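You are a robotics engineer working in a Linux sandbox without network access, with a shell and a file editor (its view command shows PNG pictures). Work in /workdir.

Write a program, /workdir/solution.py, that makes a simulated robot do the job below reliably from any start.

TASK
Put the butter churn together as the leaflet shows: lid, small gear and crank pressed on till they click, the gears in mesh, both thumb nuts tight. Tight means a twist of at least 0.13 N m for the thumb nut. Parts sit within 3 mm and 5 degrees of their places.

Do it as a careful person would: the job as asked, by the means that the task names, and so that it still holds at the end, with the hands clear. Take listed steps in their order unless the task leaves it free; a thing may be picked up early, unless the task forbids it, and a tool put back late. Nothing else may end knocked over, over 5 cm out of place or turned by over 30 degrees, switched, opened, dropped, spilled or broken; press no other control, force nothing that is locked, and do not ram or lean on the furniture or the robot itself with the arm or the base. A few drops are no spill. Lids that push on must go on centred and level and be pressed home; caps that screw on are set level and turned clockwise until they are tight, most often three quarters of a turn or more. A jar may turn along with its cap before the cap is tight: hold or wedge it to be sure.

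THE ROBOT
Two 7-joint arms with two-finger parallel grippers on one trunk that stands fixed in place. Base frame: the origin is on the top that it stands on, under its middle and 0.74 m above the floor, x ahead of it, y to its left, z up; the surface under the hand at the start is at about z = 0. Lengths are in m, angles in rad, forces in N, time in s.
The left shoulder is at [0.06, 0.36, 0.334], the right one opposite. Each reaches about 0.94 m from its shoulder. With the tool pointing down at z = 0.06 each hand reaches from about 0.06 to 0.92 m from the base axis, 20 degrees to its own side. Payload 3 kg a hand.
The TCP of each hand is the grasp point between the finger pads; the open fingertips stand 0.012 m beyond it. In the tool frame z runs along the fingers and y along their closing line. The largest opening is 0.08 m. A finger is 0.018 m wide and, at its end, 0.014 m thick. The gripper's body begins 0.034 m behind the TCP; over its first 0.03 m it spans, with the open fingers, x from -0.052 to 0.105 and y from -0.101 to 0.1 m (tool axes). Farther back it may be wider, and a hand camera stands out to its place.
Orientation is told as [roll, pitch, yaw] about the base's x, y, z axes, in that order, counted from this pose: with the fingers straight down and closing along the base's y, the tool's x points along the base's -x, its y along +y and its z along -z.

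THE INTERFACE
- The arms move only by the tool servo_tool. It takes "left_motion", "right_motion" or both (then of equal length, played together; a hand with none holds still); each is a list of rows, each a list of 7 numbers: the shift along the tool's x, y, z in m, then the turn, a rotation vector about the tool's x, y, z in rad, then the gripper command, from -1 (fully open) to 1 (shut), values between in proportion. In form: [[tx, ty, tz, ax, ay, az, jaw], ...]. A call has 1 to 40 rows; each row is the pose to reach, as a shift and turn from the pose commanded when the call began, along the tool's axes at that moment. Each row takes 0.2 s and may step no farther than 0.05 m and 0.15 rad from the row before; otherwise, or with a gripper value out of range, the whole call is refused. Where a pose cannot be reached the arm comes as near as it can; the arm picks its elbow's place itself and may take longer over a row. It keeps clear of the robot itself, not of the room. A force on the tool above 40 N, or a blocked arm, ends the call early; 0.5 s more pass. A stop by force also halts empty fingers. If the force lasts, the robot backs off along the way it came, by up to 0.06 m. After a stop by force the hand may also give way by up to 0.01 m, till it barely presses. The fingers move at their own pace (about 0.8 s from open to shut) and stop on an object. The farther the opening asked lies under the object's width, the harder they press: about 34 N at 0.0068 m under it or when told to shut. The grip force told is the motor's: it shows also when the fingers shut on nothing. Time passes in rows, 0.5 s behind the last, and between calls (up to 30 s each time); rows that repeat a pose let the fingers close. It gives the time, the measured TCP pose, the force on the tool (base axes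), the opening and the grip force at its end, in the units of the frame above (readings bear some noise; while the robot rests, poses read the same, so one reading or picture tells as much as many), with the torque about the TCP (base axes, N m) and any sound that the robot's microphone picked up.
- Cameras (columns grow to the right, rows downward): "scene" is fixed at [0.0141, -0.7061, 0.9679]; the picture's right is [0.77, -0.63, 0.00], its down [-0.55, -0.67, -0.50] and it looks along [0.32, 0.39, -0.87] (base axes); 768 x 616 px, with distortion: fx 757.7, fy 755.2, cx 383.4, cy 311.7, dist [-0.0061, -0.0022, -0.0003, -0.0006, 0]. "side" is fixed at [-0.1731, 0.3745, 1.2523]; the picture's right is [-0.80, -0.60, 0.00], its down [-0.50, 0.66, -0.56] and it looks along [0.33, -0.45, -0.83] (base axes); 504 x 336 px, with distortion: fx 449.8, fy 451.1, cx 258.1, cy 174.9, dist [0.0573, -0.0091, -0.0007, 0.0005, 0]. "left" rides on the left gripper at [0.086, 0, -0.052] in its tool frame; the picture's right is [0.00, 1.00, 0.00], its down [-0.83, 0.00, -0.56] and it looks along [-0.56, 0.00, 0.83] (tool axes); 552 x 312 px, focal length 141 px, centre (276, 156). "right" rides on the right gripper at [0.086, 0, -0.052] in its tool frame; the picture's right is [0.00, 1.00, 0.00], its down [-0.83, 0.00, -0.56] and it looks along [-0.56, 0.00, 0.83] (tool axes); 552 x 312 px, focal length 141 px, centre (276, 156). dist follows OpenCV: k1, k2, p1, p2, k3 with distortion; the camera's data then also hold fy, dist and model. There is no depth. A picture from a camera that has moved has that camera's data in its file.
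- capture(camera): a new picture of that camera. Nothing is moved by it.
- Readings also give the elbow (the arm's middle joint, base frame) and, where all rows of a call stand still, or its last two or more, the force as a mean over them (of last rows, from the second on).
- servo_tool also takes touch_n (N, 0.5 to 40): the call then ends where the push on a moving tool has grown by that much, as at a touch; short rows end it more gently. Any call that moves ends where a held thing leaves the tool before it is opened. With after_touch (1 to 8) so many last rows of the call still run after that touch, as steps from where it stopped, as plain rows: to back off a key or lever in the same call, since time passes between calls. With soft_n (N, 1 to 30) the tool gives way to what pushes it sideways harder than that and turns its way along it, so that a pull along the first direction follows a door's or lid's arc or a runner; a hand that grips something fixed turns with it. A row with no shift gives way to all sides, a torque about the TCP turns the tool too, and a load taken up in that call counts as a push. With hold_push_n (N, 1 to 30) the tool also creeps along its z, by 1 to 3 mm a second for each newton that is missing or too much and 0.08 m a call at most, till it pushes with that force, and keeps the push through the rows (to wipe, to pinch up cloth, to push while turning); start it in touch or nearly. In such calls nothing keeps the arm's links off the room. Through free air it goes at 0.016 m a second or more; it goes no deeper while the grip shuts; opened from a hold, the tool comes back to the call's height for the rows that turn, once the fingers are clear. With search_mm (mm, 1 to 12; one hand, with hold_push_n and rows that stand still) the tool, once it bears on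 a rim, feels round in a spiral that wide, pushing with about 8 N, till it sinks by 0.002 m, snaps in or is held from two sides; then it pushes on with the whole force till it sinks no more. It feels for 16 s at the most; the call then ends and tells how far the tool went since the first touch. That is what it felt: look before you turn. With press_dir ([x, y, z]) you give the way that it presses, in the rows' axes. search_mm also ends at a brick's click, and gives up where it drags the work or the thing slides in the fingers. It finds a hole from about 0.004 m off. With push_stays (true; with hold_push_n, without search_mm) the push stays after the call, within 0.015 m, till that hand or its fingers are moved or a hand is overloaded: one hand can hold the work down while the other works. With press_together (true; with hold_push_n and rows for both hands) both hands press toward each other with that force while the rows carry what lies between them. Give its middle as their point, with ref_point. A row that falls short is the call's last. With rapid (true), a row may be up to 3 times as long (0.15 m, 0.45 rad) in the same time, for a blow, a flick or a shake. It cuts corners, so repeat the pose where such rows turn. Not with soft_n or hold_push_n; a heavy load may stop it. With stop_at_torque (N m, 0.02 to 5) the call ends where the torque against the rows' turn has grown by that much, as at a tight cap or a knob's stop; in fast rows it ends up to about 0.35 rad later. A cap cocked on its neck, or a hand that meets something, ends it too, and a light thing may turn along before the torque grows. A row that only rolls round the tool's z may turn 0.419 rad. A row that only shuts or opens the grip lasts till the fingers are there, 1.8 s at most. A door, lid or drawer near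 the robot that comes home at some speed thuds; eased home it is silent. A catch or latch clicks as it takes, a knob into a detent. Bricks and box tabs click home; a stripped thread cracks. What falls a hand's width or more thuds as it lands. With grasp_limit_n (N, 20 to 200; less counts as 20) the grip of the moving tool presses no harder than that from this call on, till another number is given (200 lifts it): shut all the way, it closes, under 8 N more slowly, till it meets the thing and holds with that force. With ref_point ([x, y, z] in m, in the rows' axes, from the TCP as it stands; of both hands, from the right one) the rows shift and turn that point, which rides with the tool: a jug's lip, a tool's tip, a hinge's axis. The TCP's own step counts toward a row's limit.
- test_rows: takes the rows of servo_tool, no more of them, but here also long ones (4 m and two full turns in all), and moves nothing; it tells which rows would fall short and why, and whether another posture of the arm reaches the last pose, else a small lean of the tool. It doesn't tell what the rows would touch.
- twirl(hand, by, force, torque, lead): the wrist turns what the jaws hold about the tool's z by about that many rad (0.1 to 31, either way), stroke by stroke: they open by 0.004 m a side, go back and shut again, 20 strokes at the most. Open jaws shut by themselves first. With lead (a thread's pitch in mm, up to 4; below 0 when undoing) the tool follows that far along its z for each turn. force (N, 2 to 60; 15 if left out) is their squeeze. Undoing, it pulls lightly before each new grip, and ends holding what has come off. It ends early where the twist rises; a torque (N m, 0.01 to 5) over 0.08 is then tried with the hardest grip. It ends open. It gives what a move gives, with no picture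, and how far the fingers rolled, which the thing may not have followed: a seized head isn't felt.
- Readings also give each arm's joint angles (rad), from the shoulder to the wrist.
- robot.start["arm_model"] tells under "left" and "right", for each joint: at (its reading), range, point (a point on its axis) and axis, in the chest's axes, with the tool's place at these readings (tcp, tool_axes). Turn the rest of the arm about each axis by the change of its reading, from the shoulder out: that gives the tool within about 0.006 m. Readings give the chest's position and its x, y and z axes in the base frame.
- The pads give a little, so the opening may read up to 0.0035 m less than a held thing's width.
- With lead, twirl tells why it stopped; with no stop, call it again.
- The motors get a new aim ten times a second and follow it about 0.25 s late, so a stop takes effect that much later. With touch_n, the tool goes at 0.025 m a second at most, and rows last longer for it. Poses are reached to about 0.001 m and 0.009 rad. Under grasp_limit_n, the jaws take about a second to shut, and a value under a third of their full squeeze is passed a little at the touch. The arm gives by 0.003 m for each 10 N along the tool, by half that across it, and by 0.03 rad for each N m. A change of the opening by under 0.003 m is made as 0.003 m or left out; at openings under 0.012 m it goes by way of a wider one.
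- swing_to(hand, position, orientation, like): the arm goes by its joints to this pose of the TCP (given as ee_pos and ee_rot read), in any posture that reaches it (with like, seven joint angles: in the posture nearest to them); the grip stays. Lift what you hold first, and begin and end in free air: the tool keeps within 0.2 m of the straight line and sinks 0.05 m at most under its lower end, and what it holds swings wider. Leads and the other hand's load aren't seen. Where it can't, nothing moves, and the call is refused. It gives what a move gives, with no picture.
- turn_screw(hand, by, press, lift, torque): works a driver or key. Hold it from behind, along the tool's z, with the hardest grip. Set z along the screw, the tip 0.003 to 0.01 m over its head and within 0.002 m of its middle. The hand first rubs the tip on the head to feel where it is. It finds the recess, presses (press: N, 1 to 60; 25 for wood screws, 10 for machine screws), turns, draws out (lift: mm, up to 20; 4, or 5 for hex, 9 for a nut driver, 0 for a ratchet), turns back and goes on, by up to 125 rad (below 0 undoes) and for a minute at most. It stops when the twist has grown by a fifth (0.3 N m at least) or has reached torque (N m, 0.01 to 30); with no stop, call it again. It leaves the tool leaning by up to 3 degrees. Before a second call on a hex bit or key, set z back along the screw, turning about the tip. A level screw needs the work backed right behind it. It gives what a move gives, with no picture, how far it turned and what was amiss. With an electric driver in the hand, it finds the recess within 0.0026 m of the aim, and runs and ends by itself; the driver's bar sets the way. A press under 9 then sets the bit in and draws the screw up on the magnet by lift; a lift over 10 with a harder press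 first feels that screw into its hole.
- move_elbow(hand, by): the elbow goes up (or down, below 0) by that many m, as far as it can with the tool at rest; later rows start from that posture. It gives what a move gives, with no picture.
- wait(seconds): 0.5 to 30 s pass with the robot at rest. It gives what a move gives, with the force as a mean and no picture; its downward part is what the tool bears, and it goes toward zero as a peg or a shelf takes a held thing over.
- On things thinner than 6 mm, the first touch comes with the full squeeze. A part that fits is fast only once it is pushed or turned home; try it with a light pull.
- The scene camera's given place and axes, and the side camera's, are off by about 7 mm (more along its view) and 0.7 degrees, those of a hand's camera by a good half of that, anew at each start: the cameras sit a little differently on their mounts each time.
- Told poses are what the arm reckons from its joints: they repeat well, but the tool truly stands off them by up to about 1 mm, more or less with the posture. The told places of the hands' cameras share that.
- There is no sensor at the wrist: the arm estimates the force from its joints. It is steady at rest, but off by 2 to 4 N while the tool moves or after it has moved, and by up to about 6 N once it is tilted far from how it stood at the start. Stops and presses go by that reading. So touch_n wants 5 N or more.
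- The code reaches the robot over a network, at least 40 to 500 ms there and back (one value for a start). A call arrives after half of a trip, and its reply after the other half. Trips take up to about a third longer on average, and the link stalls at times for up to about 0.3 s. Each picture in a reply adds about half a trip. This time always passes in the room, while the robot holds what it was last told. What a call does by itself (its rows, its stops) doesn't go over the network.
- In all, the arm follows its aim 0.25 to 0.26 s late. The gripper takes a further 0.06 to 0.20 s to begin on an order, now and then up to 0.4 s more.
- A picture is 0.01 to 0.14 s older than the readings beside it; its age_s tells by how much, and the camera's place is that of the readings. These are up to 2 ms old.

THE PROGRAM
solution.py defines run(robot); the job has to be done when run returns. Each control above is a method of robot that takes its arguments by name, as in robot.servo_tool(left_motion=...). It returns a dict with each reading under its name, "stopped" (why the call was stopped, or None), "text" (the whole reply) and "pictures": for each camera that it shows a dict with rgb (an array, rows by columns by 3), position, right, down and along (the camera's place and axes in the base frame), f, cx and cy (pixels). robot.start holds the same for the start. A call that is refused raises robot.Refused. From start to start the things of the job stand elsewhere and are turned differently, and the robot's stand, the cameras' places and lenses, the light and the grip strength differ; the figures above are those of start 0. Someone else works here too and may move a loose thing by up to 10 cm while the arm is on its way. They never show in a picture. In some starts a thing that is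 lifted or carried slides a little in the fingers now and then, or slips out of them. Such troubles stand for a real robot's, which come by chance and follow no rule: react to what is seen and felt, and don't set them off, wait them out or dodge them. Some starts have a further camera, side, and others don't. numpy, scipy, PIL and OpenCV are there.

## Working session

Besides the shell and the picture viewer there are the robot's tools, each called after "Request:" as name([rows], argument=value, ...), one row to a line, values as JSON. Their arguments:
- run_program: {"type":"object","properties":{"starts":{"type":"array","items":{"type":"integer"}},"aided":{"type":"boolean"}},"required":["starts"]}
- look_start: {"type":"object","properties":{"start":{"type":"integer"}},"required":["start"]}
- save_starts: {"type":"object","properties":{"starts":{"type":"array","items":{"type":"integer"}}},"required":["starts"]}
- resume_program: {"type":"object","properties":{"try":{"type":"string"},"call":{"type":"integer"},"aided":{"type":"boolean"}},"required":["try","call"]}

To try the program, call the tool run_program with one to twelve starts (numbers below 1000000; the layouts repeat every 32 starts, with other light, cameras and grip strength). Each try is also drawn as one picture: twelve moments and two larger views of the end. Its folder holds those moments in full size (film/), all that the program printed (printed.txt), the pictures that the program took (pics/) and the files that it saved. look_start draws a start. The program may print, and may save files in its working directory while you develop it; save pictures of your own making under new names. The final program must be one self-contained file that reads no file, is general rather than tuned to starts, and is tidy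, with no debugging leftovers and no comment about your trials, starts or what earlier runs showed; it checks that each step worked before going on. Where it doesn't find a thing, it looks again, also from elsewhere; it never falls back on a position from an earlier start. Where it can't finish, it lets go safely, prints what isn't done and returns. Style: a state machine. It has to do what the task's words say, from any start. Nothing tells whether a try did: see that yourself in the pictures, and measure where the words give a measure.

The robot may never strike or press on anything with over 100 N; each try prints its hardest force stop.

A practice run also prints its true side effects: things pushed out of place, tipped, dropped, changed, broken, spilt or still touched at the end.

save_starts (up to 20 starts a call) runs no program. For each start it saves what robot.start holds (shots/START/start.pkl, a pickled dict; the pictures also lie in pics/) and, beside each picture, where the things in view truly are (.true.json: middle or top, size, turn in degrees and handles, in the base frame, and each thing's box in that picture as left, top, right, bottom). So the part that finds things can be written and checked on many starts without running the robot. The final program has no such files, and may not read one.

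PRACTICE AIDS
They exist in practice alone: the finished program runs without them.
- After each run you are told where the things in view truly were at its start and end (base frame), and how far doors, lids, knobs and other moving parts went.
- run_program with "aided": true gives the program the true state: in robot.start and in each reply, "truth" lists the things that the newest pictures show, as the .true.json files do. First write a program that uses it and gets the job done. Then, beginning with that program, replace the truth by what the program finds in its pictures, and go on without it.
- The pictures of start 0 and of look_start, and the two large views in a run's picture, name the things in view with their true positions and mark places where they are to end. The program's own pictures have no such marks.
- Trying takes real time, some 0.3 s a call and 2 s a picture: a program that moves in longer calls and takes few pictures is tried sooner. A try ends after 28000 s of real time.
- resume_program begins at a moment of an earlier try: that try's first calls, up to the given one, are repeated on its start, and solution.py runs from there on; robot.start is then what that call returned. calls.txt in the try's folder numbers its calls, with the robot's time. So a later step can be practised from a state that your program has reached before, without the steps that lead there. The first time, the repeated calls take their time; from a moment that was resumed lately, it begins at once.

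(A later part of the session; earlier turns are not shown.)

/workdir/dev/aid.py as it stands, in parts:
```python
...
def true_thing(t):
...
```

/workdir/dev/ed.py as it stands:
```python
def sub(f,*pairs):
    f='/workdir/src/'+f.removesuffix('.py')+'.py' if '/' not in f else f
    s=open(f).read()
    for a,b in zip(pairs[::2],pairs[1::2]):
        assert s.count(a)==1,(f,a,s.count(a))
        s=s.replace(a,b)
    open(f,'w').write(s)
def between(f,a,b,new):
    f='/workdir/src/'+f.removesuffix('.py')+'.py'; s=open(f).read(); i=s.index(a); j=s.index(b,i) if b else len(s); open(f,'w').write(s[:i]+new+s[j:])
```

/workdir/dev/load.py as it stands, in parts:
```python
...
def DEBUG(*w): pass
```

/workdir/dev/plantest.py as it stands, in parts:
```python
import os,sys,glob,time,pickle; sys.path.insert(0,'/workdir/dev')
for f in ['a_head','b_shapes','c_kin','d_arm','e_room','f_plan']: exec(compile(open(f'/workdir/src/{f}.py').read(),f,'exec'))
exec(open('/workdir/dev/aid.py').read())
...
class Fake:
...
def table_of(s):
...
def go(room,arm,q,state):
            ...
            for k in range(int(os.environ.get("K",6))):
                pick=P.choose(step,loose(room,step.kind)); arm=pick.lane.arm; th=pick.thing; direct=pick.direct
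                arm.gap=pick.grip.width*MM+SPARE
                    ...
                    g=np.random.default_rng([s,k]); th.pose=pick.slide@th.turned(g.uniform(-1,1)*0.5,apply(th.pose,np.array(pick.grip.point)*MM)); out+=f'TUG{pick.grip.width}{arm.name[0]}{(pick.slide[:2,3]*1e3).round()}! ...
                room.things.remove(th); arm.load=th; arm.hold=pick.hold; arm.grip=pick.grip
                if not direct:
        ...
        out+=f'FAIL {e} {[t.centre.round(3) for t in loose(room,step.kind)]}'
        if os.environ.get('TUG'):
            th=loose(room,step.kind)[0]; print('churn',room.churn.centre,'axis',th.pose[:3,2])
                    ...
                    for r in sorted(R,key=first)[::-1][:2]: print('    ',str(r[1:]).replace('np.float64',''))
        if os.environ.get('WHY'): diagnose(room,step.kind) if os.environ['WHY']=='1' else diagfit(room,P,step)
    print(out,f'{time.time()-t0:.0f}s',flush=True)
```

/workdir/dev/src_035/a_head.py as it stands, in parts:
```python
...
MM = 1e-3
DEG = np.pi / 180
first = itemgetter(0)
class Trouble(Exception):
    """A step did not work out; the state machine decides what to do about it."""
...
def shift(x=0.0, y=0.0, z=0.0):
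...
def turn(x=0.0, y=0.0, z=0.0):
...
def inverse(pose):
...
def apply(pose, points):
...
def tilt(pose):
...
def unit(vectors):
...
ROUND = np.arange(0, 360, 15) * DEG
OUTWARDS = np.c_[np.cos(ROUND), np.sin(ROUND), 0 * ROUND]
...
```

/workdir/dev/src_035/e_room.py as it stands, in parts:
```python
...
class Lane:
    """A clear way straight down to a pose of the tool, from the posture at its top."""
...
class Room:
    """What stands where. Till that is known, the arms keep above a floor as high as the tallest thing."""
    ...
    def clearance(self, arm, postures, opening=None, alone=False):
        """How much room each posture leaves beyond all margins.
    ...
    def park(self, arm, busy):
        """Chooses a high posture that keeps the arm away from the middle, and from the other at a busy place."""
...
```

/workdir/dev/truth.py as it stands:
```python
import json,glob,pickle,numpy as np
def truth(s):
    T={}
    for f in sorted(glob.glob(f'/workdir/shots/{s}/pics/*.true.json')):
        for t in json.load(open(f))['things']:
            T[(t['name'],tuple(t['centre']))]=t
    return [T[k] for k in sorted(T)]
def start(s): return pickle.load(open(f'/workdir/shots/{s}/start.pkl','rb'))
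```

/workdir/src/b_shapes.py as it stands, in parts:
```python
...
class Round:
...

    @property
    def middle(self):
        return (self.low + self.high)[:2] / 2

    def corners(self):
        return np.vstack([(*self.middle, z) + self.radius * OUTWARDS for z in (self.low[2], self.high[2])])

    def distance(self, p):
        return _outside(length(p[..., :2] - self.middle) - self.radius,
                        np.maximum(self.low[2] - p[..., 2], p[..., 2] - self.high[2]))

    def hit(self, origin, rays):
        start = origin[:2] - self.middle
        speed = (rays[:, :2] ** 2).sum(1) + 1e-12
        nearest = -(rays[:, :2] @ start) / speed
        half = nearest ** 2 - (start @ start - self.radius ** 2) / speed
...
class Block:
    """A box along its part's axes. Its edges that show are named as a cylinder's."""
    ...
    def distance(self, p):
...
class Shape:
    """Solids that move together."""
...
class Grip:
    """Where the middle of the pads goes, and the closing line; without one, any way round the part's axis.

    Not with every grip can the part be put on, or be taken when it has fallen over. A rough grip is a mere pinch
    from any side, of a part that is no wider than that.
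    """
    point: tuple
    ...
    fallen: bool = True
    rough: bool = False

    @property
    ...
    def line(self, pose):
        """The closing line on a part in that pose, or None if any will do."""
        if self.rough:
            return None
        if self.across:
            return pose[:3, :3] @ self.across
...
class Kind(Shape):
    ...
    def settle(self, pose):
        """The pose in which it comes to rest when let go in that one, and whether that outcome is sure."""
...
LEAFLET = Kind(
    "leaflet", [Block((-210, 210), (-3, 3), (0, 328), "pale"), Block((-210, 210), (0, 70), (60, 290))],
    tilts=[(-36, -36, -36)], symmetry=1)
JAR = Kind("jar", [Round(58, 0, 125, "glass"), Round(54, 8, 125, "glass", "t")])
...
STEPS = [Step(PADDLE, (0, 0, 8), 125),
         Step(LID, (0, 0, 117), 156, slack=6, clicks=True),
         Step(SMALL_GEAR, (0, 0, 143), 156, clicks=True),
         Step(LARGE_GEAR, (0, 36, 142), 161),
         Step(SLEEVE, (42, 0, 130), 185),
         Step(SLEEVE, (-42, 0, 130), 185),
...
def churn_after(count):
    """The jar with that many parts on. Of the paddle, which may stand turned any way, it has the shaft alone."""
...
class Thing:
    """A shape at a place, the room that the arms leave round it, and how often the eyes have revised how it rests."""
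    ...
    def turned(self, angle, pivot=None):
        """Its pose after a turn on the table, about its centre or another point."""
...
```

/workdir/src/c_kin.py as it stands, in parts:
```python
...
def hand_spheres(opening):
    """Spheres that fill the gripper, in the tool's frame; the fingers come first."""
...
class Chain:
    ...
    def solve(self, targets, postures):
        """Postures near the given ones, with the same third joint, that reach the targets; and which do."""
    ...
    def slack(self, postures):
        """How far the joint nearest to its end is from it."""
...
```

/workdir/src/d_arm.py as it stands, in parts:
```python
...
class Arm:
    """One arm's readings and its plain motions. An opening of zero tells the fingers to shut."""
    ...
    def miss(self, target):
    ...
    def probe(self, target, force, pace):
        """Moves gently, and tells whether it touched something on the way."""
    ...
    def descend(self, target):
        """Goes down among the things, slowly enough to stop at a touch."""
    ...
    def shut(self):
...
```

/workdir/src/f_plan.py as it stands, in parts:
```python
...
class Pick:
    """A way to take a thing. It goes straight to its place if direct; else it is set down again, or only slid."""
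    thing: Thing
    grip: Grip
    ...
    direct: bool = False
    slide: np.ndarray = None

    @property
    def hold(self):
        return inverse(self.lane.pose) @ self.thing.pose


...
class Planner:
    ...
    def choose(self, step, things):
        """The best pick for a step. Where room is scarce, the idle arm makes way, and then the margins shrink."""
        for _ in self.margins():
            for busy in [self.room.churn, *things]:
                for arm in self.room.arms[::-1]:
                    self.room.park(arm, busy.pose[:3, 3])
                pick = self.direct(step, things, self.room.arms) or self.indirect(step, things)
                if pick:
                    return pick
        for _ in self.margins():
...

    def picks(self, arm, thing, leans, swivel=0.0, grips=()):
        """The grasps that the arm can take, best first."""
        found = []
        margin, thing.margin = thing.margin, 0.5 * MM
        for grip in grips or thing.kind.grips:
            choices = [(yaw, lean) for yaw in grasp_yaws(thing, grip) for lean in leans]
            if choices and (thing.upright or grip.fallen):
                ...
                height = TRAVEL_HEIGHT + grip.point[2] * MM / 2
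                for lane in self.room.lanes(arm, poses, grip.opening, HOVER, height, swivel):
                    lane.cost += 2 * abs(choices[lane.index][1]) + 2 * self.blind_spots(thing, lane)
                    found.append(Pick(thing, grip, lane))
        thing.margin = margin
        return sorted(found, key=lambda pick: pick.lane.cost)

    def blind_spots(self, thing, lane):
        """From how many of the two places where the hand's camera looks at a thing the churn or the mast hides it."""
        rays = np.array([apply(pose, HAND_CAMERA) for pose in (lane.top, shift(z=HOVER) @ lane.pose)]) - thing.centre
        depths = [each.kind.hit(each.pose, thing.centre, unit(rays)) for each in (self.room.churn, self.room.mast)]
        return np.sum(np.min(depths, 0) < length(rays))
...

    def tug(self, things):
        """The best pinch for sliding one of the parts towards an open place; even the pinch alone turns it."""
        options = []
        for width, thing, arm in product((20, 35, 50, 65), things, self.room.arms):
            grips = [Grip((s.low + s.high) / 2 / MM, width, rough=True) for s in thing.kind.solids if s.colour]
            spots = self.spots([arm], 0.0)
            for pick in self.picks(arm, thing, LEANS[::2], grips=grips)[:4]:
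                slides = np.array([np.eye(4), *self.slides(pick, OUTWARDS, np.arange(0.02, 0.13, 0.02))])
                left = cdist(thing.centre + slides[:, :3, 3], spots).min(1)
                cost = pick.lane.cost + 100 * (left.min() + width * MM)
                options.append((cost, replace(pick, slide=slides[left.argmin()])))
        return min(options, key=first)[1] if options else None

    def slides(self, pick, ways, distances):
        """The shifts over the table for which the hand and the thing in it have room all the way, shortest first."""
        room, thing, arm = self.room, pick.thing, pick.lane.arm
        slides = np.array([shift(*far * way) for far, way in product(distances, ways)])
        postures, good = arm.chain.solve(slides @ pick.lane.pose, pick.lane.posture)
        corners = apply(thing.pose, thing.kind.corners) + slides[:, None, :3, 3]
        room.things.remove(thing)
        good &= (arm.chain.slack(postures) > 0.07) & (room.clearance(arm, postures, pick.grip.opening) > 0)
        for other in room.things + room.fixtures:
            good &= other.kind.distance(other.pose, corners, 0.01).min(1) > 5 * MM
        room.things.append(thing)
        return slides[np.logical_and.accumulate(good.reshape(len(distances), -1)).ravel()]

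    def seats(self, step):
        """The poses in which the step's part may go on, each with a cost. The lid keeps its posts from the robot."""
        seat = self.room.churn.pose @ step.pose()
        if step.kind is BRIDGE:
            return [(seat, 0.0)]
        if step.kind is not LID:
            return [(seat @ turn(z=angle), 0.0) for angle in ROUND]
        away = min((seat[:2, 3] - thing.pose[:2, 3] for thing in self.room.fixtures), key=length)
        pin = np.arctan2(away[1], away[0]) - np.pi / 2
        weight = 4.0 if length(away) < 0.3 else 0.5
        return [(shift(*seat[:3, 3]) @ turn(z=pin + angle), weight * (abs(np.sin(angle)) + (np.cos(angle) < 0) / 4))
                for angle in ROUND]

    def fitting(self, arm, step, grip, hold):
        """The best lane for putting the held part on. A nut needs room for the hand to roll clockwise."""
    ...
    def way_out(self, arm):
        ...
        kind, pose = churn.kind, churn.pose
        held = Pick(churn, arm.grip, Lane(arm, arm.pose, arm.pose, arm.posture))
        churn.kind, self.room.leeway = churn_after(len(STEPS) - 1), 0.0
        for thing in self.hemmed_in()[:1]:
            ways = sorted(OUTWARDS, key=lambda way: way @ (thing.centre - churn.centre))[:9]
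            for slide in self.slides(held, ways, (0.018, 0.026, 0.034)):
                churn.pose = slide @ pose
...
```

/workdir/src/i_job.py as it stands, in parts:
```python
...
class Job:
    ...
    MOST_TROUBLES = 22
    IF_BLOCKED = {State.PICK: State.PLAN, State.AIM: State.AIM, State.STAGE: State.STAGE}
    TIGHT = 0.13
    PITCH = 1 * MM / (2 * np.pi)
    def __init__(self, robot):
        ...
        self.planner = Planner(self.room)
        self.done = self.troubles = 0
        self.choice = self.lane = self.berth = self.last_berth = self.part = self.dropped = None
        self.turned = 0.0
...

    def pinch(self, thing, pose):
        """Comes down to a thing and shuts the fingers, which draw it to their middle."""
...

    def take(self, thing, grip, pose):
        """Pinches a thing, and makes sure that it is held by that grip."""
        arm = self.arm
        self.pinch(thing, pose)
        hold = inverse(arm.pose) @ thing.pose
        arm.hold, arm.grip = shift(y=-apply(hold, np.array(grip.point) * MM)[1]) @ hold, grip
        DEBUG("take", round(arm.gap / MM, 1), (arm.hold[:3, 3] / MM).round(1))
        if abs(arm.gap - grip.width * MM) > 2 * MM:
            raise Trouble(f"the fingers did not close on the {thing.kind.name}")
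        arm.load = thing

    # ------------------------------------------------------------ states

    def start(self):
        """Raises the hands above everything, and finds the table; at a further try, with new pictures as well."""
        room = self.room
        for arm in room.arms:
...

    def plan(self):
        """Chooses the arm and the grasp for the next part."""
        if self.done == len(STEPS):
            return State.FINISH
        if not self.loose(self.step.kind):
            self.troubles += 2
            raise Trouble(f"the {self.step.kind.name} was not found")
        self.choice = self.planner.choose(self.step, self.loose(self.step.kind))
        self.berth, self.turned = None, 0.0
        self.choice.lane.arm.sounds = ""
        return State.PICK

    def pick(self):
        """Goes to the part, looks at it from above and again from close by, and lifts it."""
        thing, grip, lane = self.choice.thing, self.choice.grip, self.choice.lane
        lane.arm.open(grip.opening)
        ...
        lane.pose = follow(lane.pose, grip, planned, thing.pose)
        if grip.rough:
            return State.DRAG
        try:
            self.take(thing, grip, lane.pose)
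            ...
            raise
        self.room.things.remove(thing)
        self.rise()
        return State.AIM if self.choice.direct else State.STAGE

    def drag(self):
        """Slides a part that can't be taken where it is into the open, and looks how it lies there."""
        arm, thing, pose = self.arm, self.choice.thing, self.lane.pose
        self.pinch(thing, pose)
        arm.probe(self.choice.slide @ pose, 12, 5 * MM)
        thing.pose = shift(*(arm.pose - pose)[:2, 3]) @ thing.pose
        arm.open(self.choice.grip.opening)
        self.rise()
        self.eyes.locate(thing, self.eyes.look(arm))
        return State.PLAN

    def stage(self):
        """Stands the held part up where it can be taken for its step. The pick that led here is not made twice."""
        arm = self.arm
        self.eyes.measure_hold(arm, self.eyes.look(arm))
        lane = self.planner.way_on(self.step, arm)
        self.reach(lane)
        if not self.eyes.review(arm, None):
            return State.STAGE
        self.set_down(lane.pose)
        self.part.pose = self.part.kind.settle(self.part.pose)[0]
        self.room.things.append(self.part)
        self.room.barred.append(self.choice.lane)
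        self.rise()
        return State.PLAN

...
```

```bash
cd /workdir; cat src/c_kin.py; cat dev/sim.py | head -120
```

```text
# ---------------------------------------------------------------- the robot's body

def hand_spheres(opening):
    """Spheres that fill the gripper, in the tool's frame; the fingers come first."""
    half = opening / MM / 2
    fingers = [beads((-3, side * (half + y), z), (3, side * (half + y), z), radius, 2)
               for side in (-1, 1) for y, z, radius in ((7, 5, 7), (8, -5, 7), (14, -16, 9), (16, -27, 9))]
    body = [beads((x, -91, -44), (x, 91, -44), 10, 14) for x in (-9, 9)]
    body += [beads((0, -80, -62), (0, 80, -62), 23, 8), beads((0, -77, -82), (0, 77, -82), 27, 7),
             beads((92, 0, -65), (92, 0, -65), 21, 1), *(beads((-38, -8, z), (-38, 8, z), 19, 2) for z in (-55, -80)),
             beads((40, 0, -98), (68, 0, -80), 12, 2), beads((0, -58, -125), (0, 58, -125), 29, 2),
             beads((0, 0, -135), (0, 0, -250), 47, 4)]
    return np.vstack(fingers + body) * MM


FINGER_SPHERES = 16
PAD_MIDDLE = 4.8 * MM
HAND_CAMERA = np.array([86, 0, -52]) * MM
POLE = np.vstack([beads((4, 0, 90), (-150, 0, 620), 19, 30), beads((-130, 0, 670), (-110, 0, 820), 80, 3)]) * MM
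MAST = Shape(Round(52, 0, 35), Block((-35, 35), (-35, 35), (0, 82)), Block((-120, 72), (-28, 28), (90, 112)),
             Balls(POLE))
PEDESTAL = Shape(Round(82, 0, 90), Round(62, 90, 400), Block((-155, 0), (-97, 97), (0, 60)), Round(70, 0, 120, x=-45))


class Chain:
    """Forward and inverse kinematics of one arm, for many postures at once. The two arms are mirror images."""

    SHOULDER_SPHERES = 5
    NEAR_SPHERES = 15

    def __init__(self, model, chest):
        self.rest = np.array(model["at"])
        self.axes = unit(np.array(model["axis"]))
        self.points = np.array(model["point"]) + chest
        self.low, self.high = np.array(model["range"]).T
        self.tcp = shift(*(np.array(model["tcp"]) + chest))
        self.tcp[:3, :3] = Rotation.from_matrix(np.array(model["tool_axes"]).T).as_matrix()
        self.foot = shift(*self.points[0, :2])
        self.sense = np.sign(self.axes[0, 2])
        shoulder, upper, elbow, wrist, flange = self.points[[1, 2, 3, 4, 6]]
        forearm = self.axes[4] * ((wrist - elbow) @ self.axes[4])
        knuckle = (flange + wrist - self.axes[6] * ((flange - wrist) @ self.axes[6])) / 2
        inwards = self.axes[[1, 3, 5]] * self.sense
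        hip = shoulder - 0.035 * inwards[0] - (0, 0, 0.08)
        bulge = 0.75 * shoulder + 0.25 * upper + 0.035 * inwards[0]
        rows = [(0, beads(hip, hip, 0.06, 1)), (1, beads(bulge, bulge, 0.06, 1)),
                (1, beads(shoulder - 0.07 * inwards[0], shoulder + 0.07 * inwards[0], 0.062, 3)),
                (1, beads(0.7 * shoulder + 0.3 * upper, 0.2 * shoulder + 0.8 * upper, 0.062, 4)),
                (2, beads(elbow - 0.06 * inwards[1], elbow + 0.06 * inwards[1], 0.06, 3)),
                (3, beads(wrist - 0.8 * forearm, wrist - 0.55 * forearm, 0.062, 3)),
                (4, beads(wrist - 0.45 * forearm + 0.05 * inwards[2],
                          wrist - 0.14 * forearm + 0.085 * inwards[2], 0.047, 3)),
                (4, beads(wrist + 0.09 * inwards[2], wrist + 0.005 * inwards[2], 0.056, 3)),
                (5, beads(knuckle, knuckle, 0.05, 1))]
        self.link_of = np.concatenate([[link] * len(spheres) for link, spheres in rows])
        self.link_spheres = np.vstack([spheres for _, spheres in rows])

    def links(self, postures):
        """How each link has moved from its place in the model: postures x 7 x 4 x 4."""
        angles = np.atleast_2d(postures) - self.rest
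        steps = np.tile(np.eye(4), angles.shape + (1, 1))
        turns = Rotation.from_rotvec((angles[..., None] * self.axes).reshape(-1, 3)).as_matrix()
        steps[..., :3, :3] = turns.reshape(-1, 7, 3, 3)
        steps[..., :3, 3] = self.points - np.einsum("nkij,kj->nki", steps[..., :3, :3], self.points)
        for k in range(1, 7):
            steps[:, k] = steps[:, k - 1] @ steps[:, k]
        return steps

    def tool(self, postures):
        return self.links(postures)[:, 6] @ self.tcp

    def spheres(self, postures, carried):
        """Centres and radii of the links' spheres, then of those carried in the tool's frame."""
        rest = np.vstack([self.link_spheres[:, :3], apply(self.tcp, carried[:, :3])])
        moves = self.links(postures)[:, np.r_[self.link_of, [6] * len(carried)]]
        centres = np.einsum("nkij,kj->nki", moves[..., :3, :3], rest) + moves[..., :3, 3]
        return centres, np.r_[self.link_spheres[:, 3], carried[:, 3]]

    def guess(self, targets, swivel):
        """Elbow-up postures that point the arm at the targets."""
        flange = targets[:, :3, 3] - 0.2 * targets[:, :3, 2] - self.foot[:3, 3]
        bearing = np.arctan2(flange[:, 1], flange[:, 0])
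        far = np.clip((np.hypot(flange[:, 0], flange[:, 1]) - 0.3) / 0.45, 0, 1)
        roll = wrap(np.arctan2(-targets[:, 0, 1], targets[:, 1, 1]) - bearing)
        zero = np.zeros(len(targets))
        return np.stack([self.sense * bearing - swivel, far - 0.2, zero + swivel, 2.8 - 1.7 * far, zero,
                         0.6 + 0.4 * far, -self.sense * roll], axis=1)

    def solve(self, targets, postures):
        """Postures near the given ones, with the same third joint, that reach the targets; and which do."""
        postures = np.array(np.broadcast_to(postures, (len(targets), 7)))
        free = [0, 1, 3, 4, 5, 6]
        for _ in range(14):
            links = self.links(postures)
            tool = links[:, 6] @ self.tcp
            error = np.c_[targets[:, :3, 3] - tool[:, :3, 3],
                          0.25 * rotvec(targets[:, :3, :3] @ tool[:, :3, :3].transpose(0, 2, 1))]
            if np.abs(error).max() < 1e-4:
                break
            axes = np.einsum("nkij,kj->nki", links[..., :3, :3], self.axes)
            points = np.einsum("nkij,kj->nki", links[..., :3, :3], self.points) + links[..., :3, 3]
            jacobian = np.concatenate([np.cross(axes, tool[:, None, :3, 3] - points), 0.25 * axes], 2)[:, free]
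            step = np.linalg.solve(jacobian @ jacobian.transpose(0, 2, 1) + 3e-4 * np.eye(6),
                                   jacobian @ error[..., None])[..., 0]
            postures[:, free] += step / np.maximum(1, np.abs(step).max(1, keepdims=True) / 0.6)
            postures[:, :6] = np.clip(postures[:, :6], self.low[:6], self.high[:6])
        middle = (self.low[6] + self.high[6]) / 2
        postures[:, 6] = middle + wrap(postures[:, 6] - middle)
        return postures, length(error) < 1e-3

    def all_round(self, distances, heights, rolls):
        """Easy postures all round the shoulder, with the fingers down."""
        x, y = self.foot[:2, 3]
        poses = np.array([pointing(x + r * np.cos(a), y + r * np.sin(a), z, a + roll)
                          for a, r, z, roll in grid(ROUND, distances, heights, rolls)])
        postures, good = self.solve(poses, self.guess(poses, 0.0))
        return postures[good & (self.slack(postures) > 0.2)]

    def slack(self, postures):
        """How far the joint nearest to its end is from it."""
        return np.minimum(postures - self.low, self.high - postures).min(-1)


exec(open('/workdir/dev/load.py').read())
import show
RGB={'pale':(200,190,185),'steel':(170,170,175),'wood':(205,155,105),'brass':(190,135,35),'red':(165,25,30),'green':(60,90,65),'black':(22,24,28),None:(150,140,120)}
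class Sim:
    class Refused(Exception): pass
    def __init__(s,k,events=()):
        s.start=dict(start(k)); s.A={n:Arm(s,n) for n in ('left','right')}; s.T=[true_thing(t) for t in truth(k)]; s.t=0; s.n=0; s.events=dict(events); s.lifts=0
        cx,cy,yaw,hx,hy=pickle.load(open('/workdir/dev/tables.pkl','rb'))[k]; s.table=Thing(Shape(Block((-hx/MM,hx/MM),(-hy/MM,hy/MM),(-30,0))),shift(cx,cy)@turn(z=yaw))
        s.seat={n:inverse(a.pose)@View(s.start['pictures'][n],Room(list(s.A.values())),a).told for n,a in s.A.items()}; s.held={n:None for n in s.A}; s.on=[]; s.prog={}; s.jar=[t for t in s.T if t.kind is JAR][0]; s.heard=''; s.tw=0; s.warned=set()
        for a in s.A.values(): a.pose=a.chain.tool(a.posture)[0]
    def reply(s,stopped=None):
        s.n+=1; r={'stopped':stopped,'text':s.heard,'t':s.t}; s.heard=''
        for n,a in s.A.items(): r.update({n+'_ee_pos':a.pose[:3,3],n+'_ee_rot':Rotation.from_matrix((a.pose@DOWN)[:3,:3]).as_euler('xyz'),n+'_joint angles':a.posture,n+'_finger_gap':a.gap,n+'_wrist_force':[0,0,0],n+'_moment':[0,0,s.tw]})
        s.tw=0; return r
    def put(s,n,q):
        a=s.A[n]; a.posture=q; a.pose=a.chain.tool(q)[0]; h=s.held[n]
        if h: h[0].pose=a.pose@h[1]
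        c,r=a.chain.spheres(q,hand_spheres(a.gap))
        for t in s.T:
            d=(t.kind.distance(t.pose,c[0],0.1)-r).min()
            if not(h and h[0] is t) and d<-0.003 and t not in s.warned: s.warned.add(t); print(f' [HIT {t.kind.name} {d*1e3:.0f} c{s.n}]',end='')
    def swing_to(s,hand,like,**k):
        a=s.A[hand]; s.t+=0.7+np.abs(like-a.posture).max()/0.7
        for q in np.linspace(a.posture,like,8): s.put(hand,q)
        h=s.held[hand]
        if h and s.events.get(s.lifts):
            ev=s.events.pop(s.lifts); print(f' [{ev[0]} {h[0].kind.name}]',end='')
            if ev[0]=='drop':
                h[0].pose=shift(*h[2][:2,3]+(0.015,0.01))@turn(z=1.0)@h[0].kind.rests[min(ev[1],len(h[0].kind.rests)-1)]; s.held[hand]=None; a.gap=0
            if ev[0]=='slide': s.held[hand]=(h[0],shift(ev[1],0,ev[2])@h[1],h[2]); s.put(hand,a.posture)
        return s.reply()
    def support(s,th):
        p=th.pose[:3,3]; d=length(p[:2]-s.jar.pose[:2,3])
        if d>0.06 and th.kind is not CRANK or d>0.045: return p[2]-min((apply(th.pose,v)[:,2].min() for v in th.kind.samples.values()))+0.002 if not th.upright else 0,None
        st=STEPS[len([t for t in s.on if t is not th])]; lid=[t for t in s.T if t.kind is LID][0]; base=shift(*s.jar.pose[:3,3])@turn(z=heading(lid.pose))
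        e=length((base@st.pose())[:2,3]-p[:2])
        return ((st.seat[2]+st.thread*(1-min(s.prog.get(th,0),38)/38))*MM,st) if e<0.002 else (st.entry*MM,None)
    def servo_tool(s,touch_n=None,stop_at_torque=None,**k):
        n='left' if 'left_motion' in k else 'right'; a=s.A[n]; P=a.pose; last=np.zeros(6); rows=k[n+'_motion']; s.t+=0.7
        assert 1<=len(rows)<=40
        for row in map(np.array,rows):
            d=row[:6]-last; last=row[:6]; s.t+=0.2
            assert length(d[:3])<=0.05 and length(d[3:])<=(0.419 if length(d[:5])<1e-9 else 0.15),d
            T=P@shift(*row[:3])@turn(*row[3:6]); h=s.held[n]; stop=None; want=(1-row[6])*0.04
            if h and want>a.gap:
                z,st=s.support(h[0]); s.held[n]=None
                if st: s.on+=[h[0]]*(h[0] not in s.on)
                else: h[0].pose=shift(*h[0].pose[:2,3])@turn(z=heading(h[0].pose))@(np.eye(4) if h[0].pose[2,2]>0.85 else h[0].kind.rests[1])
                h=None
            if not h:
                a.gap=want
                for t in s.T:
                    for g in getattr(t.kind,'grips',()):
                        off=apply(inverse(a.pose)@t.pose,np.array(g.point)*MM)-(0,0,PAD_MIDDLE)
                        if want<g.width*MM and length(off)<0.009 and (g.across is None or abs((a.pose[:3,1]@t.pose[:3,:3])@g.across)>0.9):
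                            a.gap=g.width*MM; s.held[n]=(t,shift(y=-off[1])@inverse(a.pose)@t.pose,t.pose); s.lifts+=t not in s.on
            elif T[2,3]<a.pose[2,3]+1e-4:
                z,st=s.support(h[0]); foot=(T@h[1])[2,3]
                if foot<z:
                    T=shift(z=z-foot)@T; stop='touch' if touch_n else None
                    if st and st.clicks and (touch_n or 0)>20: s.heard='heard: snap'
                if st and st.thread and d[5]>0:
                    s.prog[h[0]]=s.prog.get(h[0],0)+d[5]
                    if s.prog[h[0]]>38: s.tw=0.25; stop='torque' if stop_at_torque else None
            q,ok=a.chain.solve(T[None],a.posture)
            if ok[0] and abs(q[0,6]-a.posture[6])<1: s.put(n,q[0])
            if stop: return s.reply(stop)
        return s.reply()
    def wait(s,seconds): return s.reply()
    def capture(s,camera):
        a=s.A[camera]; C=a.pose@s.seat[camera]; p=dict(s.start['pictures'][camera]); o=C[:3,3]; s.t+=0.3
        p.update(position=o,right=C[:3,0],down=C[:3,1],along=C[:3,2])
        px=grid(np.arange(312)+.5,np.arange(552)+.5)[:,::-1]; rays=unit(np.c_[(px-(p['cx'],p['cy']))/p['f'],np.ones(len(px))]@C[:3,:3].T)
        im=np.where(np.isfinite(s.table.kind.hit(s.table.pose,o,rays))[:,None],(110,135,160),(150,100,60)).astype(float); best=np.full(len(px),np.inf); glass=[]
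        for th in s.T:
            oo=apply(inverse(th.pose),o); rr=rays@th.pose[:3,:3]; e,l=_slab(oo,rr,th.kind.bounds.low,th.kind.bounds.high); idx=np.flatnonzero(e.max(1)<=l.min(1))
            for j,so in enumerate(th.kind.solids):
                d=so.hit(oo,rr[idx])-(1e-5 if so.colour is None else 0)
                if so.colour=='glass': glass.append((idx,d)); continue
                k=d<best[idx]; top=(oo+rr[idx[k]]*d[k,None])[:,2]>so.high[2]-1e-4; best[idx[k]]=d[k]
                im[idx[k]]=np.where(top,1,0.7 if th.kind is not LEAFLET else 1)[:,None]*(1-0.2*(j%3))*RGB[so.colour]*(0.3 if so.colour is None else 1)
        for idx,d in glass: im[idx[d<best[idx]]]*=(0.9,0.955,0.9)
        p['rgb']=np.uint8(np.clip(cv2.GaussianBlur(im.reshape(312,552,3),(0,0),0.6),0,255)); s.n+=1; s.last=p['rgb']
        return {'pictures':{camera:p}}
Eyes.calibrate=lambda *a,**k:None
if __name__=='__main__':
  for k in map(int,sys.argv[1].split(',')):
    rb=Sim(k,eval(sys.argv[2]) if len(sys.argv)>2 else ()); t0=time.time(); print(k,end=': ')
    Eyes.SEEN=0.4; Eyes.UPRIGHT=float(os.environ.get("U",1.2))
    def DEBUG(*w):
        if os.environ.get('V') and (w[0] in os.environ['V'].split(',') or os.environ['V']=='1'): print(round(time.time()-t0),' '.join(show.fmt(x) for x in w if not isinstance(x,View)),end='; ',flush=True)
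    try: run(rb)
    finally: cv2.imwrite('/workdir/dev/m.png',rb.last[...,::-1])
    print(f'   calls {rb.n} sim {rb.t:.0f} cpu {time.time()-t0:.0f}',flush=True)
```

```bash
cd /workdir; ls runs/037_start236 runs/037_start236/film | head -60; tail -30 runs/037_start236/printed.txt; cat dev/aid.py
```

```text
runs/037_start236:
calls.txt
film
film.png
log.pkl
pics
printed.txt
solution.py

runs/037_start236/film:
00_0s.png
01_83s.png
02_127s.png
03_217s.png
04_316s.png
05_525s.png
06_779s.png
07_1138s.png
08_1354s.png
09_1671s.png
10_1978s.png
11_2332s.png
pick: the small gear is no longer held as it was taken
stage: the small gear is no longer held as it was taken
plan: no arm can take the small gear
plan: no arm can take the small gear
pick: the left hand did not get down
pick: the small gear is not to be seen where it was
pick: the small gear is not to be seen where it was
pick: the left hand did not get down
pick: the small gear is not to be seen where it was
plan: no arm can take the small gear
plan: no arm can take the small gear
plan: no arm can take the small gear
plan: no arm can take the small gear
Not done: small gear, large gear, sleeve, sleeve, bridge, thumb nut, thumb nut, crank
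[calls 950 sim 2332 real 2851 cpu 941]
NAMES={'small gear':SMALL_GEAR,'thumb nut':NUT,'black sleeve':SLEEVE,'large gear':LARGE_GEAR,'gear bridge':BRIDGE,'butter churn crank':CRANK,'butter churn lid':LID,'maple paddle':PADDLE,'butter churn jar':JAR,'butter churn leaflet':LEAFLET}
BOX={JAR:(0,0,62.5),PADDLE:(0,0,74),LID:(0,0,34),SMALL_GEAR:(0,0,8),LARGE_GEAR:(0,0,28.5),SLEEVE:(0,0,16),BRIDGE:(0,20.5,4.5),NUT:(0,0,6.5),CRANK:(29.5,0,19.5)}
def true_thing(t):
    k=NAMES[t['name']]; c=t['centre']; R=turn(z=t['yaw']*DEG)
    if k is LEAFLET: return Thing(k,shift(c[0],c[1])@R@shift(y=-0.0965)@turn(x=-36*DEG),0.006)
    p=shift(*c)@R@turn(x=t['tilt']*DEG if t['tilt']>20 else 0)@shift(*-np.array(BOX[k])*MM)
    if t['tilt']<=20 and p[2,3]<0.002: p[2,3]=0
    return Thing(k,p)
```

```bash
cd /workdir; rm -rf dev/src_037; cp -r src dev/src_037; cat > /tmp/e1.py <<'EOF'
exec(open('/workdir/dev/ed.py').read())
sub('b_shapes',
'''    Not with every grip can the part be put on, or be taken when it has fallen over. A rough grip is a mere pinch
    from any side, of a part that is no wider than that.
''','''    Not with every grip can the part be put on, or be taken when it has fallen over.
''',
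'''    rough: bool = False
''','',
'''        if self.rough:
            return None
''','')
sub('f_plan',
'''    """A way to take a thing. It goes straight to its place if direct; else it is set down again, or only slid."""
''','''    """A way to take a thing. It goes straight to its place if direct; else it is set down again."""
''',
'''    slide: np.ndarray = None

    @property
    def hold(self):
        return inverse(self.lane.pose) @ self.thing.pose
''','''
    @property
    def hold(self):
        return inverse(self.lane.pose) @ self.thing.pose


@dataclass
class Tug:
    """A way to slide a thing: the hand comes down beside it, goes in to the pinch, back out, and on to the end."""
    thing: Thing
    opening: float
    lane: Lane
    pinch: np.ndarray
    end: np.ndarray = None
''',
'''        """The best pick for a step. Where room is scarce, the idle arm makes way, and then the margins shrink."""
''','''        """The best pick for a step, if any. Where room is scarce, the idle arm makes way; then the margins shrink."""
''',
'''        for _ in self.margins():
            pick = self.tug(things)
            if pick:
                return pick
        self.room.barred = []
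        raise Trouble(f"no arm can take the {step.kind.name}")
''','''        return None
''',
'''    def picks(self, arm, thing, leans, swivel=0.0, grips=()):
        """The grasps that the arm can take, best first."""
        found = []
        margin, thing.margin = thing.margin, 0.5 * MM
        for grip in grips or thing.kind.grips:
''','''    def lanes_to(self, thing, *arguments):
        """The room's lanes for a hand that may come as close to a thing as it takes to grasp it."""
        margin, thing.margin = thing.margin, 0.5 * MM
        lanes = self.room.lanes(*arguments)
        thing.margin = margin
        return lanes

    def picks(self, arm, thing, leans, swivel=0.0):
        """The grasps that the arm can take, best first."""
        found = []
        for grip in thing.kind.grips:
''',
'''                for lane in self.room.lanes(arm, poses, grip.opening, HOVER, height, swivel):
''','''                for lane in self.lanes_to(thing, arm, poses, grip.opening, HOVER, height, swivel):
''',
'''        thing.margin = margin
        return sorted(found''','''        return sorted(found''',
'''        """From how many of the two places where the hand's camera looks at a thing the churn or the mast hides it."""
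''','''        """From how many of the two places where the hand's camera looks at a thing something tall hides it."""
        tall = [self.room.mast] + [each for each in self.room.things if not each.kind.grips]
''',
'''for each in (self.room.churn, self.room.mast)]''','''for each in tall]''',
'''        held = Pick(churn, arm.grip, Lane(arm, arm.pose, arm.pose, arm.posture))
''','''        here = Lane(arm, arm.pose, arm.pose, arm.posture)
''',
'''self.slides(held, ways, (0.018, 0.026, 0.034))''','''self.slides(churn, here, arm.grip.opening, arm.pose, ways, (0.018, 0.026, 0.034))''')
between('f_plan','    def tug(self','    def seats(','''    def tug(self, things):
        """The best way to slide one of the parts towards an open place."""
        for _ in self.margins():
            options = []
            for thing, arm in product(things, self.room.arms):
                spots = self.spots([arm], 0.0)
                tugs = [tug for width in (20, 35, 50, 65) for tug in self.pinches(arm, thing, width)]
                for tug in sorted(tugs, key=lambda tug: tug.lane.cost)[:12]:
                    slides = self.slides(thing, tug.lane, tug.opening, tug.pinch, OUTWARDS, np.arange(1, 7) * 0.02)
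                    ends = np.array([np.eye(4), *slides]) @ tug.lane.pose
                    left = cdist(ends[:, :3, 3], spots).min(1)
                    options.append((tug.lane.cost + 40 * left.min(), replace(tug, end=ends[left.argmin()])))
            if options:
                return min(options, key=first)[1]
        self.room.barred = []
        raise Trouble(f"no arm can get at the {things[0].kind.name}")

    def pinches(self, arm, thing, width):
        """Ways for a leaning hand to get its fingers round a thing. The last bit is felt, and may leave no margin."""
        grips = [Grip((solid.low + solid.high) / 2 / MM, width) for solid in thing.kind.solids if solid.colour]
        opening, leans = grips[0].opening, LEANS[::2][LEANS[::2] != 0]
        poses = np.array([grasp_pose(thing, *choice) for choice in product(grips, ROUND, leans)])
        hand = hand_spheres(opening)
        play = np.array([(thing.kind.distance(thing.pose, apply(pose, hand[:, :3])) - hand[:, 3]).min()
                         for pose in poses])
        beside = [shift(*-0.025 * unit(pose[:2, 2])) @ pose for pose in poses]
        lanes = self.lanes_to(thing, arm, beside, opening, HOVER, TRAVEL_HEIGHT)
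        found = []
        self.room.things.remove(thing)
        for lane in lanes:
            if play[lane.index] > 0:
                posture, good = arm.chain.solve(poses[[lane.index]], lane.posture)
                room = self.room.clearance(arm, posture, opening)[0]
                lane.cost -= 200 * min(room, 0) + 300 * min(play[lane.index], 8 * MM)
                found += [Tug(thing, opening, lane, poses[lane.index])] * bool(good[0] and room > -0.015)
        self.room.things.append(thing)
        return found

    def slides(self, thing, lane, opening, grasp, ways, distances):
        """The shifts from a lane's foot for which the hand and a thing so grasped have room all the way."""
        room, arm = self.room, lane.arm
        slides = np.array([shift(*far * way) for far, way in product(distances, ways)])
        postures, good = arm.chain.solve(slides @ lane.pose, lane.posture)
        corners = apply(lane.pose @ inverse(grasp) @ thing.pose, thing.kind.corners) + slides[:, None, :3, 3]
        room.things.remove(thing)
        good &= (arm.chain.slack(postures) > 0.07) & (room.clearance(arm, postures, opening) > 0)
        for other in room.things + room.fixtures:
            good &= other.kind.distance(other.pose, corners, 0.01).min(1) > 5 * MM
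        room.things.append(thing)
        return slides[np.logical_and.accumulate(good.reshape(len(distances), -1)).ravel()]

''')
sub('i_job',
'''        self.done = self.troubles = 0
''','''        self.done = self.troubles = self.tries = 0
''',
'''    IF_BLOCKED = {State.PICK: State.PLAN, State.AIM: State.AIM, State.STAGE: State.STAGE}
''','''    IF_BLOCKED = {State.PICK: State.PLAN, State.DRAG: State.PLAN, State.AIM: State.AIM, State.STAGE: State.STAGE}
''',
'''        if grip.rough:
            return State.DRAG
''','',
'''        self.room.things.remove(thing)
        self.rise()
''','''        self.room.things.remove(thing)
        self.tries = 0
        self.rise()
''')
between('i_job','    def pinch(self','    # ------------------------------------------------------------ states','''    def take(self, thing, grip, pose):
        """Comes down to a thing, shuts the fingers, which draw it to their middle, and makes sure of the grip."""
        arm = self.arm
        arm.settle(shift(z=0.025) @ pose)
        touched = arm.probe(pose, 9, 4 * MM)
        if arm.miss(pose) > (2.5 if touched else 4) * MM:
            raise Trouble(f"the hand did not get down to the {thing.kind.name}")
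        arm.shut()
        hold = inverse(arm.pose) @ thing.pose
        arm.hold, arm.grip = shift(y=-apply(hold, np.array(grip.point) * MM)[1]) @ hold, grip
        DEBUG("take", round(arm.gap / MM, 1), (arm.hold[:3, 3] / MM).round(1))
        if abs(arm.gap - grip.width * MM) > 2 * MM:
            raise Trouble(f"the fingers did not close on the {thing.kind.name}")
        arm.load = thing

''')
between('i_job','    def plan(self','    def pick(self','''    def plan(self):
        """Chooses the arm and the grasp for the next part. One that can't be taken, or not in four tries, is slid."""
        if self.done == len(STEPS):
            return State.FINISH
        things = self.loose(self.step.kind)
        if not things:
            self.troubles += 2
            raise Trouble(f"the {self.step.kind.name} was not found")
        self.berth, self.turned, self.tries = None, 0.0, self.tries + 1
        pick = self.planner.choose(self.step, things) if self.tries % 5 else None
        self.choice = pick or self.planner.tug(things)
        self.choice.lane.arm.sounds = ""
        return State.PICK if pick else State.DRAG

''')
between('i_job','    def drag(self','    def stage(self','''    def drag(self):
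        """Feels its way to a part that is hard to get at, slides it into the open, and looks how it lies there."""
        tug, arm = self.choice, self.choice.lane.arm
        arm.open(tug.opening)
        self.reach(tug.lane)
        if not self.eyes.review(arm, None):
            return State.PLAN
        arm.descend(tug.lane.pose)
        arm.probe(tug.pinch, 9, 4 * MM)
        arm.relax()
        arm.shut()
        pinch = arm.pose
        DEBUG("pinch", round(arm.gap / MM, 1), round(arm.miss(tug.pinch) / MM, 1))
        if not arm.probe(tug.lane.pose, 15, 5 * MM):
            arm.probe(tug.end, 15, 5 * MM)
        if arm.gap > 3 * MM:
            tug.thing.pose = shift(*(arm.pose - pinch)[:2, 3]) @ tug.thing.pose
        DEBUG("slid", round(arm.gap / MM, 1), round(arm.miss(tug.end) / MM, 1))
        arm.open(tug.opening)
        self.rise()
        self.room.barred.append(tug.lane)
        self.eyes.locate(tug.thing, self.eyes.look(arm))
        return State.PLAN

''')
EOF
python /tmp/e1.py; grep -n "LEANS\[::2\]" src/*.py; python -c "
import numpy as np
print((np.arange(-45,61,7.5)*np.pi/180)[::2])"
```

```text
src/f_plan.py:169:        opening, leans = grips[0].opening, LEANS[::2][LEANS[::2] != 0]
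src/f_plan.py:237:        return [thing for thing in near if not any(self.picks(arm, thing, LEANS[::2]) for arm in room.arms)]
[-0.78539816 -0.52359878 -0.26179939  0.          0.26179939  0.52359878
  0.78539816  1.04719755]
```

```bash
cd /workdir; cat > /tmp/e2.py <<'EOF'
s=open('/workdir/dev/plantest.py').read()
a=s.index("                pick=P.choose(step"); b=s.index("                room.things.remove(th); arm.load=th")
s=s[:a]+'''                t1=time.time(); pick=P.choose(step,loose(room,step.kind)) or P.tug(loose(room,step.kind)); arm=pick.lane.arm; th=pick.thing
                arm.gap=pick.opening if isinstance(pick,Tug) else pick.grip.opening
                try: n1=go(room,arm,pick.lane.posture,0)
                except Trouble: room.barred.append(pick.lane); out+='X '; continue
                if isinstance(pick,Tug):
                    g=np.random.default_rng([s,k]); mv=pick.end@inverse(pick.pinch); th.pose=mv@th.turned(g.uniform(-1,1)*0.5,pick.pinch[:3,3]); out+=f'TUG{pick.opening*1e3:.0f}{arm.name[0]}{np.degrees(np.arctan2(pick.pinch[2,0],-pick.pinch[2,2])):.0f}{(mv[:2,3]*1e3).round()}!{room.leeway*1e3:.0f}/{time.time()-t1:.0f}s '; arm.posture=arm.chain.solve((pick.end@inverse(pick.lane.pose)@pick.lane.top)[None],arm.posture)[0][0]; continue
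                direct=pick.direct
'''+s[b:]
a=s.index("        if os.environ.get('TUG'):"); b=s.index("        if os.environ.get('WHY'): diagnose")
s=s[:a]+s[b:]
open('/workdir/dev/plantest.py','w').write(s)
EOF
python /tmp/e2.py; cat > dev/walltest.py <<'EOF'
import sys,os
argv=sys.argv[1:]; sys.argv=sys.argv[:1]
exec(open('/workdir/dev/plantest.py').read())
def setup(s):
    rb=Fake(s); arms=[Arm(rb,n) for n in ('left','right')]; room=Room(arms); P=Planner(room)
    (cx,cy,yaw,hx,hy)=table_of(s)
    room.table=Thing(Shape(Block((-hx/MM,hx/MM),(-hy/MM,hy/MM),(-30,0))),shift(cx,cy)@turn(z=yaw)); room.floor=0
    room.things=[true_thing(t) for t in truth(s)]
    for a in arms[::-1]:
        T=a.pose.copy(); T[2,3]=max(T[2,3],0.36); a.parked=a.posture=a.chain.solve(T[None],a.posture)[0][0]
    jar=loose(room,JAR)[0]
    for a in arms[::-1]: room.park(a,jar.pose[:3,3]); a.posture=a.parked
    room.churn=jar; jar.margin=0.002
    return room,P
for s in map(int,argv):
    room,P=setup(s); rng=np.random.default_rng([s,int(os.environ.get('RND',0))])
    k=rng.choice([2,3,4,6,7,9]); step=STEPS[k]
    for st in STEPS[:k]: room.things.remove(loose(room,st.kind)[0])
    room.churn.kind=churn_after(k)
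    th=loose(room,step.kind)[0]
    walls={'leaf':loose(room,LEAFLET)[0],'churn':room.churn,'mast':room.mast,'pedL':room.fixtures[1],'pedR':room.fixtures[2]}
    name=os.environ.get('W') or rng.choice(['leaf','leaf','churn','churn','mast','pedL','pedR']); wall=walls[name]
    for _ in range(20000):
        rest=th.kind.rests[rng.integers(len(th.kind.rests))]
        pose=shift(*wall.pose[:2,3]+rng.uniform(-0.3,0.3,2))@turn(z=rng.uniform(0,7))@rest
        pts=apply(pose,th.kind.corners); c=apply(pose,th.kind.middle)
        gap=wall.kind.distance(wall.pose,pts).min()
        if name=='leaf':
            loc=apply(inverse(wall.pose@turn(x=36*DEG)),c)
            if loc[1]>0.0 and abs(loc[0])<0.21: continue
        if 0<gap<0.006 and c[0]>0.1 and all(o.kind.distance(o.pose,pts).min()>0.015 for o in room.things+room.fixtures if o is not th and o is not wall) and (np.abs(apply(inverse(room.table.pose),pts))[:,:2]<room.table.kind.bounds.high[:2]-0.02).all(): break
    else: print(s,'no place'); continue
    th.pose=pose; out=f'{s} {step.kind.name} t{tilt(pose)/DEG:.0f} {name} {c[:2].round(2)}: '; t0=time.time()
    try:
        for j in range(4):
            pick=P.choose(step,[th])
            if pick: out+=f'PICK!{room.leeway*1e3:.0f}'; break
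            t1=time.time(); pick=P.tug([th]); mv=pick.end@inverse(pick.pinch); arm=pick.lane.arm
            q=arm.chain.solve(pick.pinch[None],pick.lane.posture)[0]; room.things.remove(th); cl=room.clearance(arm,q,pick.opening)[0]; room.things.append(th)
            th.pose=mv@th.turned(rng.uniform(-1,1)*0.5,pick.pinch[:3,3]); out+=f'TUG w{pick.opening*1e3:.0f} {arm.name[0]} lean{np.degrees(np.arctan2(pick.pinch[2,0],-pick.pinch[2,2])):.0f} cl{cl*1e3:.0f} {(mv[:2,3]*1e3).round()}!{room.leeway*1e3:.0f}/{time.time()-t1:.0f}s '
    except Trouble as e: out+='FAIL '+str(e)
    print(out,f'{time.time()-t0:.0f}s',flush=True)
EOF
export OMP_NUM_THREADS=1; (timeout 550 python dev/walltest.py $(seq 0 15) > /tmp/a.txt 2>&1 & timeout 550 python dev/walltest.py $(seq 16 31) > /tmp/b.txt 2>&1; wait); cat /tmp/a.txt /tmp/b.txt
```

```text
0 no place
1 sleeve t0 churn [ 0.11 -0.23]: FAIL no arm can get at the sleeve 9s
2 crank t81 leaf [ 0.55 -0.34]: TUG w48 r lean30 cl6 [ -73. -126.]!0/4s PICK!0 7s
3 thumb nut t90 leaf [ 0.53 -0.07]: TUG w48 r lean-15 cl1 [ -12. -142.]!0/4s PICK!0 10s
4 thumb nut t0 pedR [ 0.11 -0.28]: FAIL no arm can get at the thumb nut 10s
5 thumb nut t180 pedL [0.1  0.45]: FAIL no arm can get at the thumb nut 8s
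6 sleeve t90 churn [ 0.19 -0.02]: TUG w62 r lean45 cl-13 [78. 69.]!0/2s PICK!0 7s
7 no place
8 thumb nut t180 churn [ 0.35 -0.18]: TUG w48 r lean-30 cl-10 [-56. 116.]!0/3s PICK!0 15s
9 sleeve t90 pedR [ 0.14 -0.41]: FAIL no arm can get at the sleeve 5s
10 thumb nut t90 pedR [ 0.14 -0.41]: FAIL no arm can get at the thumb nut 7s
11 small gear t180 leaf [ 0.55 -0.24]: PICK!0 2s
12 bridge t0 leaf [0.55 0.32]: PICK!0 1s
13 crank t0 pedR [ 0.18 -0.34]: TUG w48 r lean45 cl14 [138. -44.]!0/4s PICK!0 10s
14 small gear t124 pedL [0.15 0.31]: FAIL no arm can get at the small gear 7s
15 no place
16 bridge t0 churn [ 0.46 -0.11]: PICK!0 1s
17 thumb nut t90 pedL [0.16 0.38]: FAIL no arm can get at the thumb nut 7s
18 crank t0 churn [ 0.28 -0.26]: PICK!0 1s
19 bridge t0 churn [ 0.43 -0.08]: PICK!3 2s
20 crank t0 leaf [0.39 0.03]: PICK!0 1s
21 large gear t0 pedL [0.12 0.27]: TUG w48 r lean60 cl-6 [  44. -138.]!0/6s PICK!0 15s
22 thumb nut t0 churn [ 0.44 -0.08]: FAIL no arm can get at the thumb nut 15s
23 no place
24 sleeve t0 churn [ 0.39 -0.17]: PICK!0 1s
25 bridge t0 leaf [ 0.53 -0.24]: PICK!0 0s
26 crank t81 churn [ 0.21 -0.3 ]: TUG w78 l lean45 cl3 [110.  85.]!0/4s PICK!3 22s
27 no place
28 bridge t0 pedL [0.1  0.46]: TUG w62 l lean45 cl-2 [128.  -9.]!0/3s PICK!0 7s
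29 crank t81 leaf [0.39 0.08]: TUG w78 l lean30 cl7 [ -73. -126.]!0/6s PICK!0 11s
30 small gear t124 leaf [ 0.53 -0.08]: TUG w78 l lean30 cl0 [-74. -74.]!0/5s PICK!0 12s
31 bridge t0 pedR [ 0.15 -0.28]: FAIL no arm can get at the bridge 8s
```

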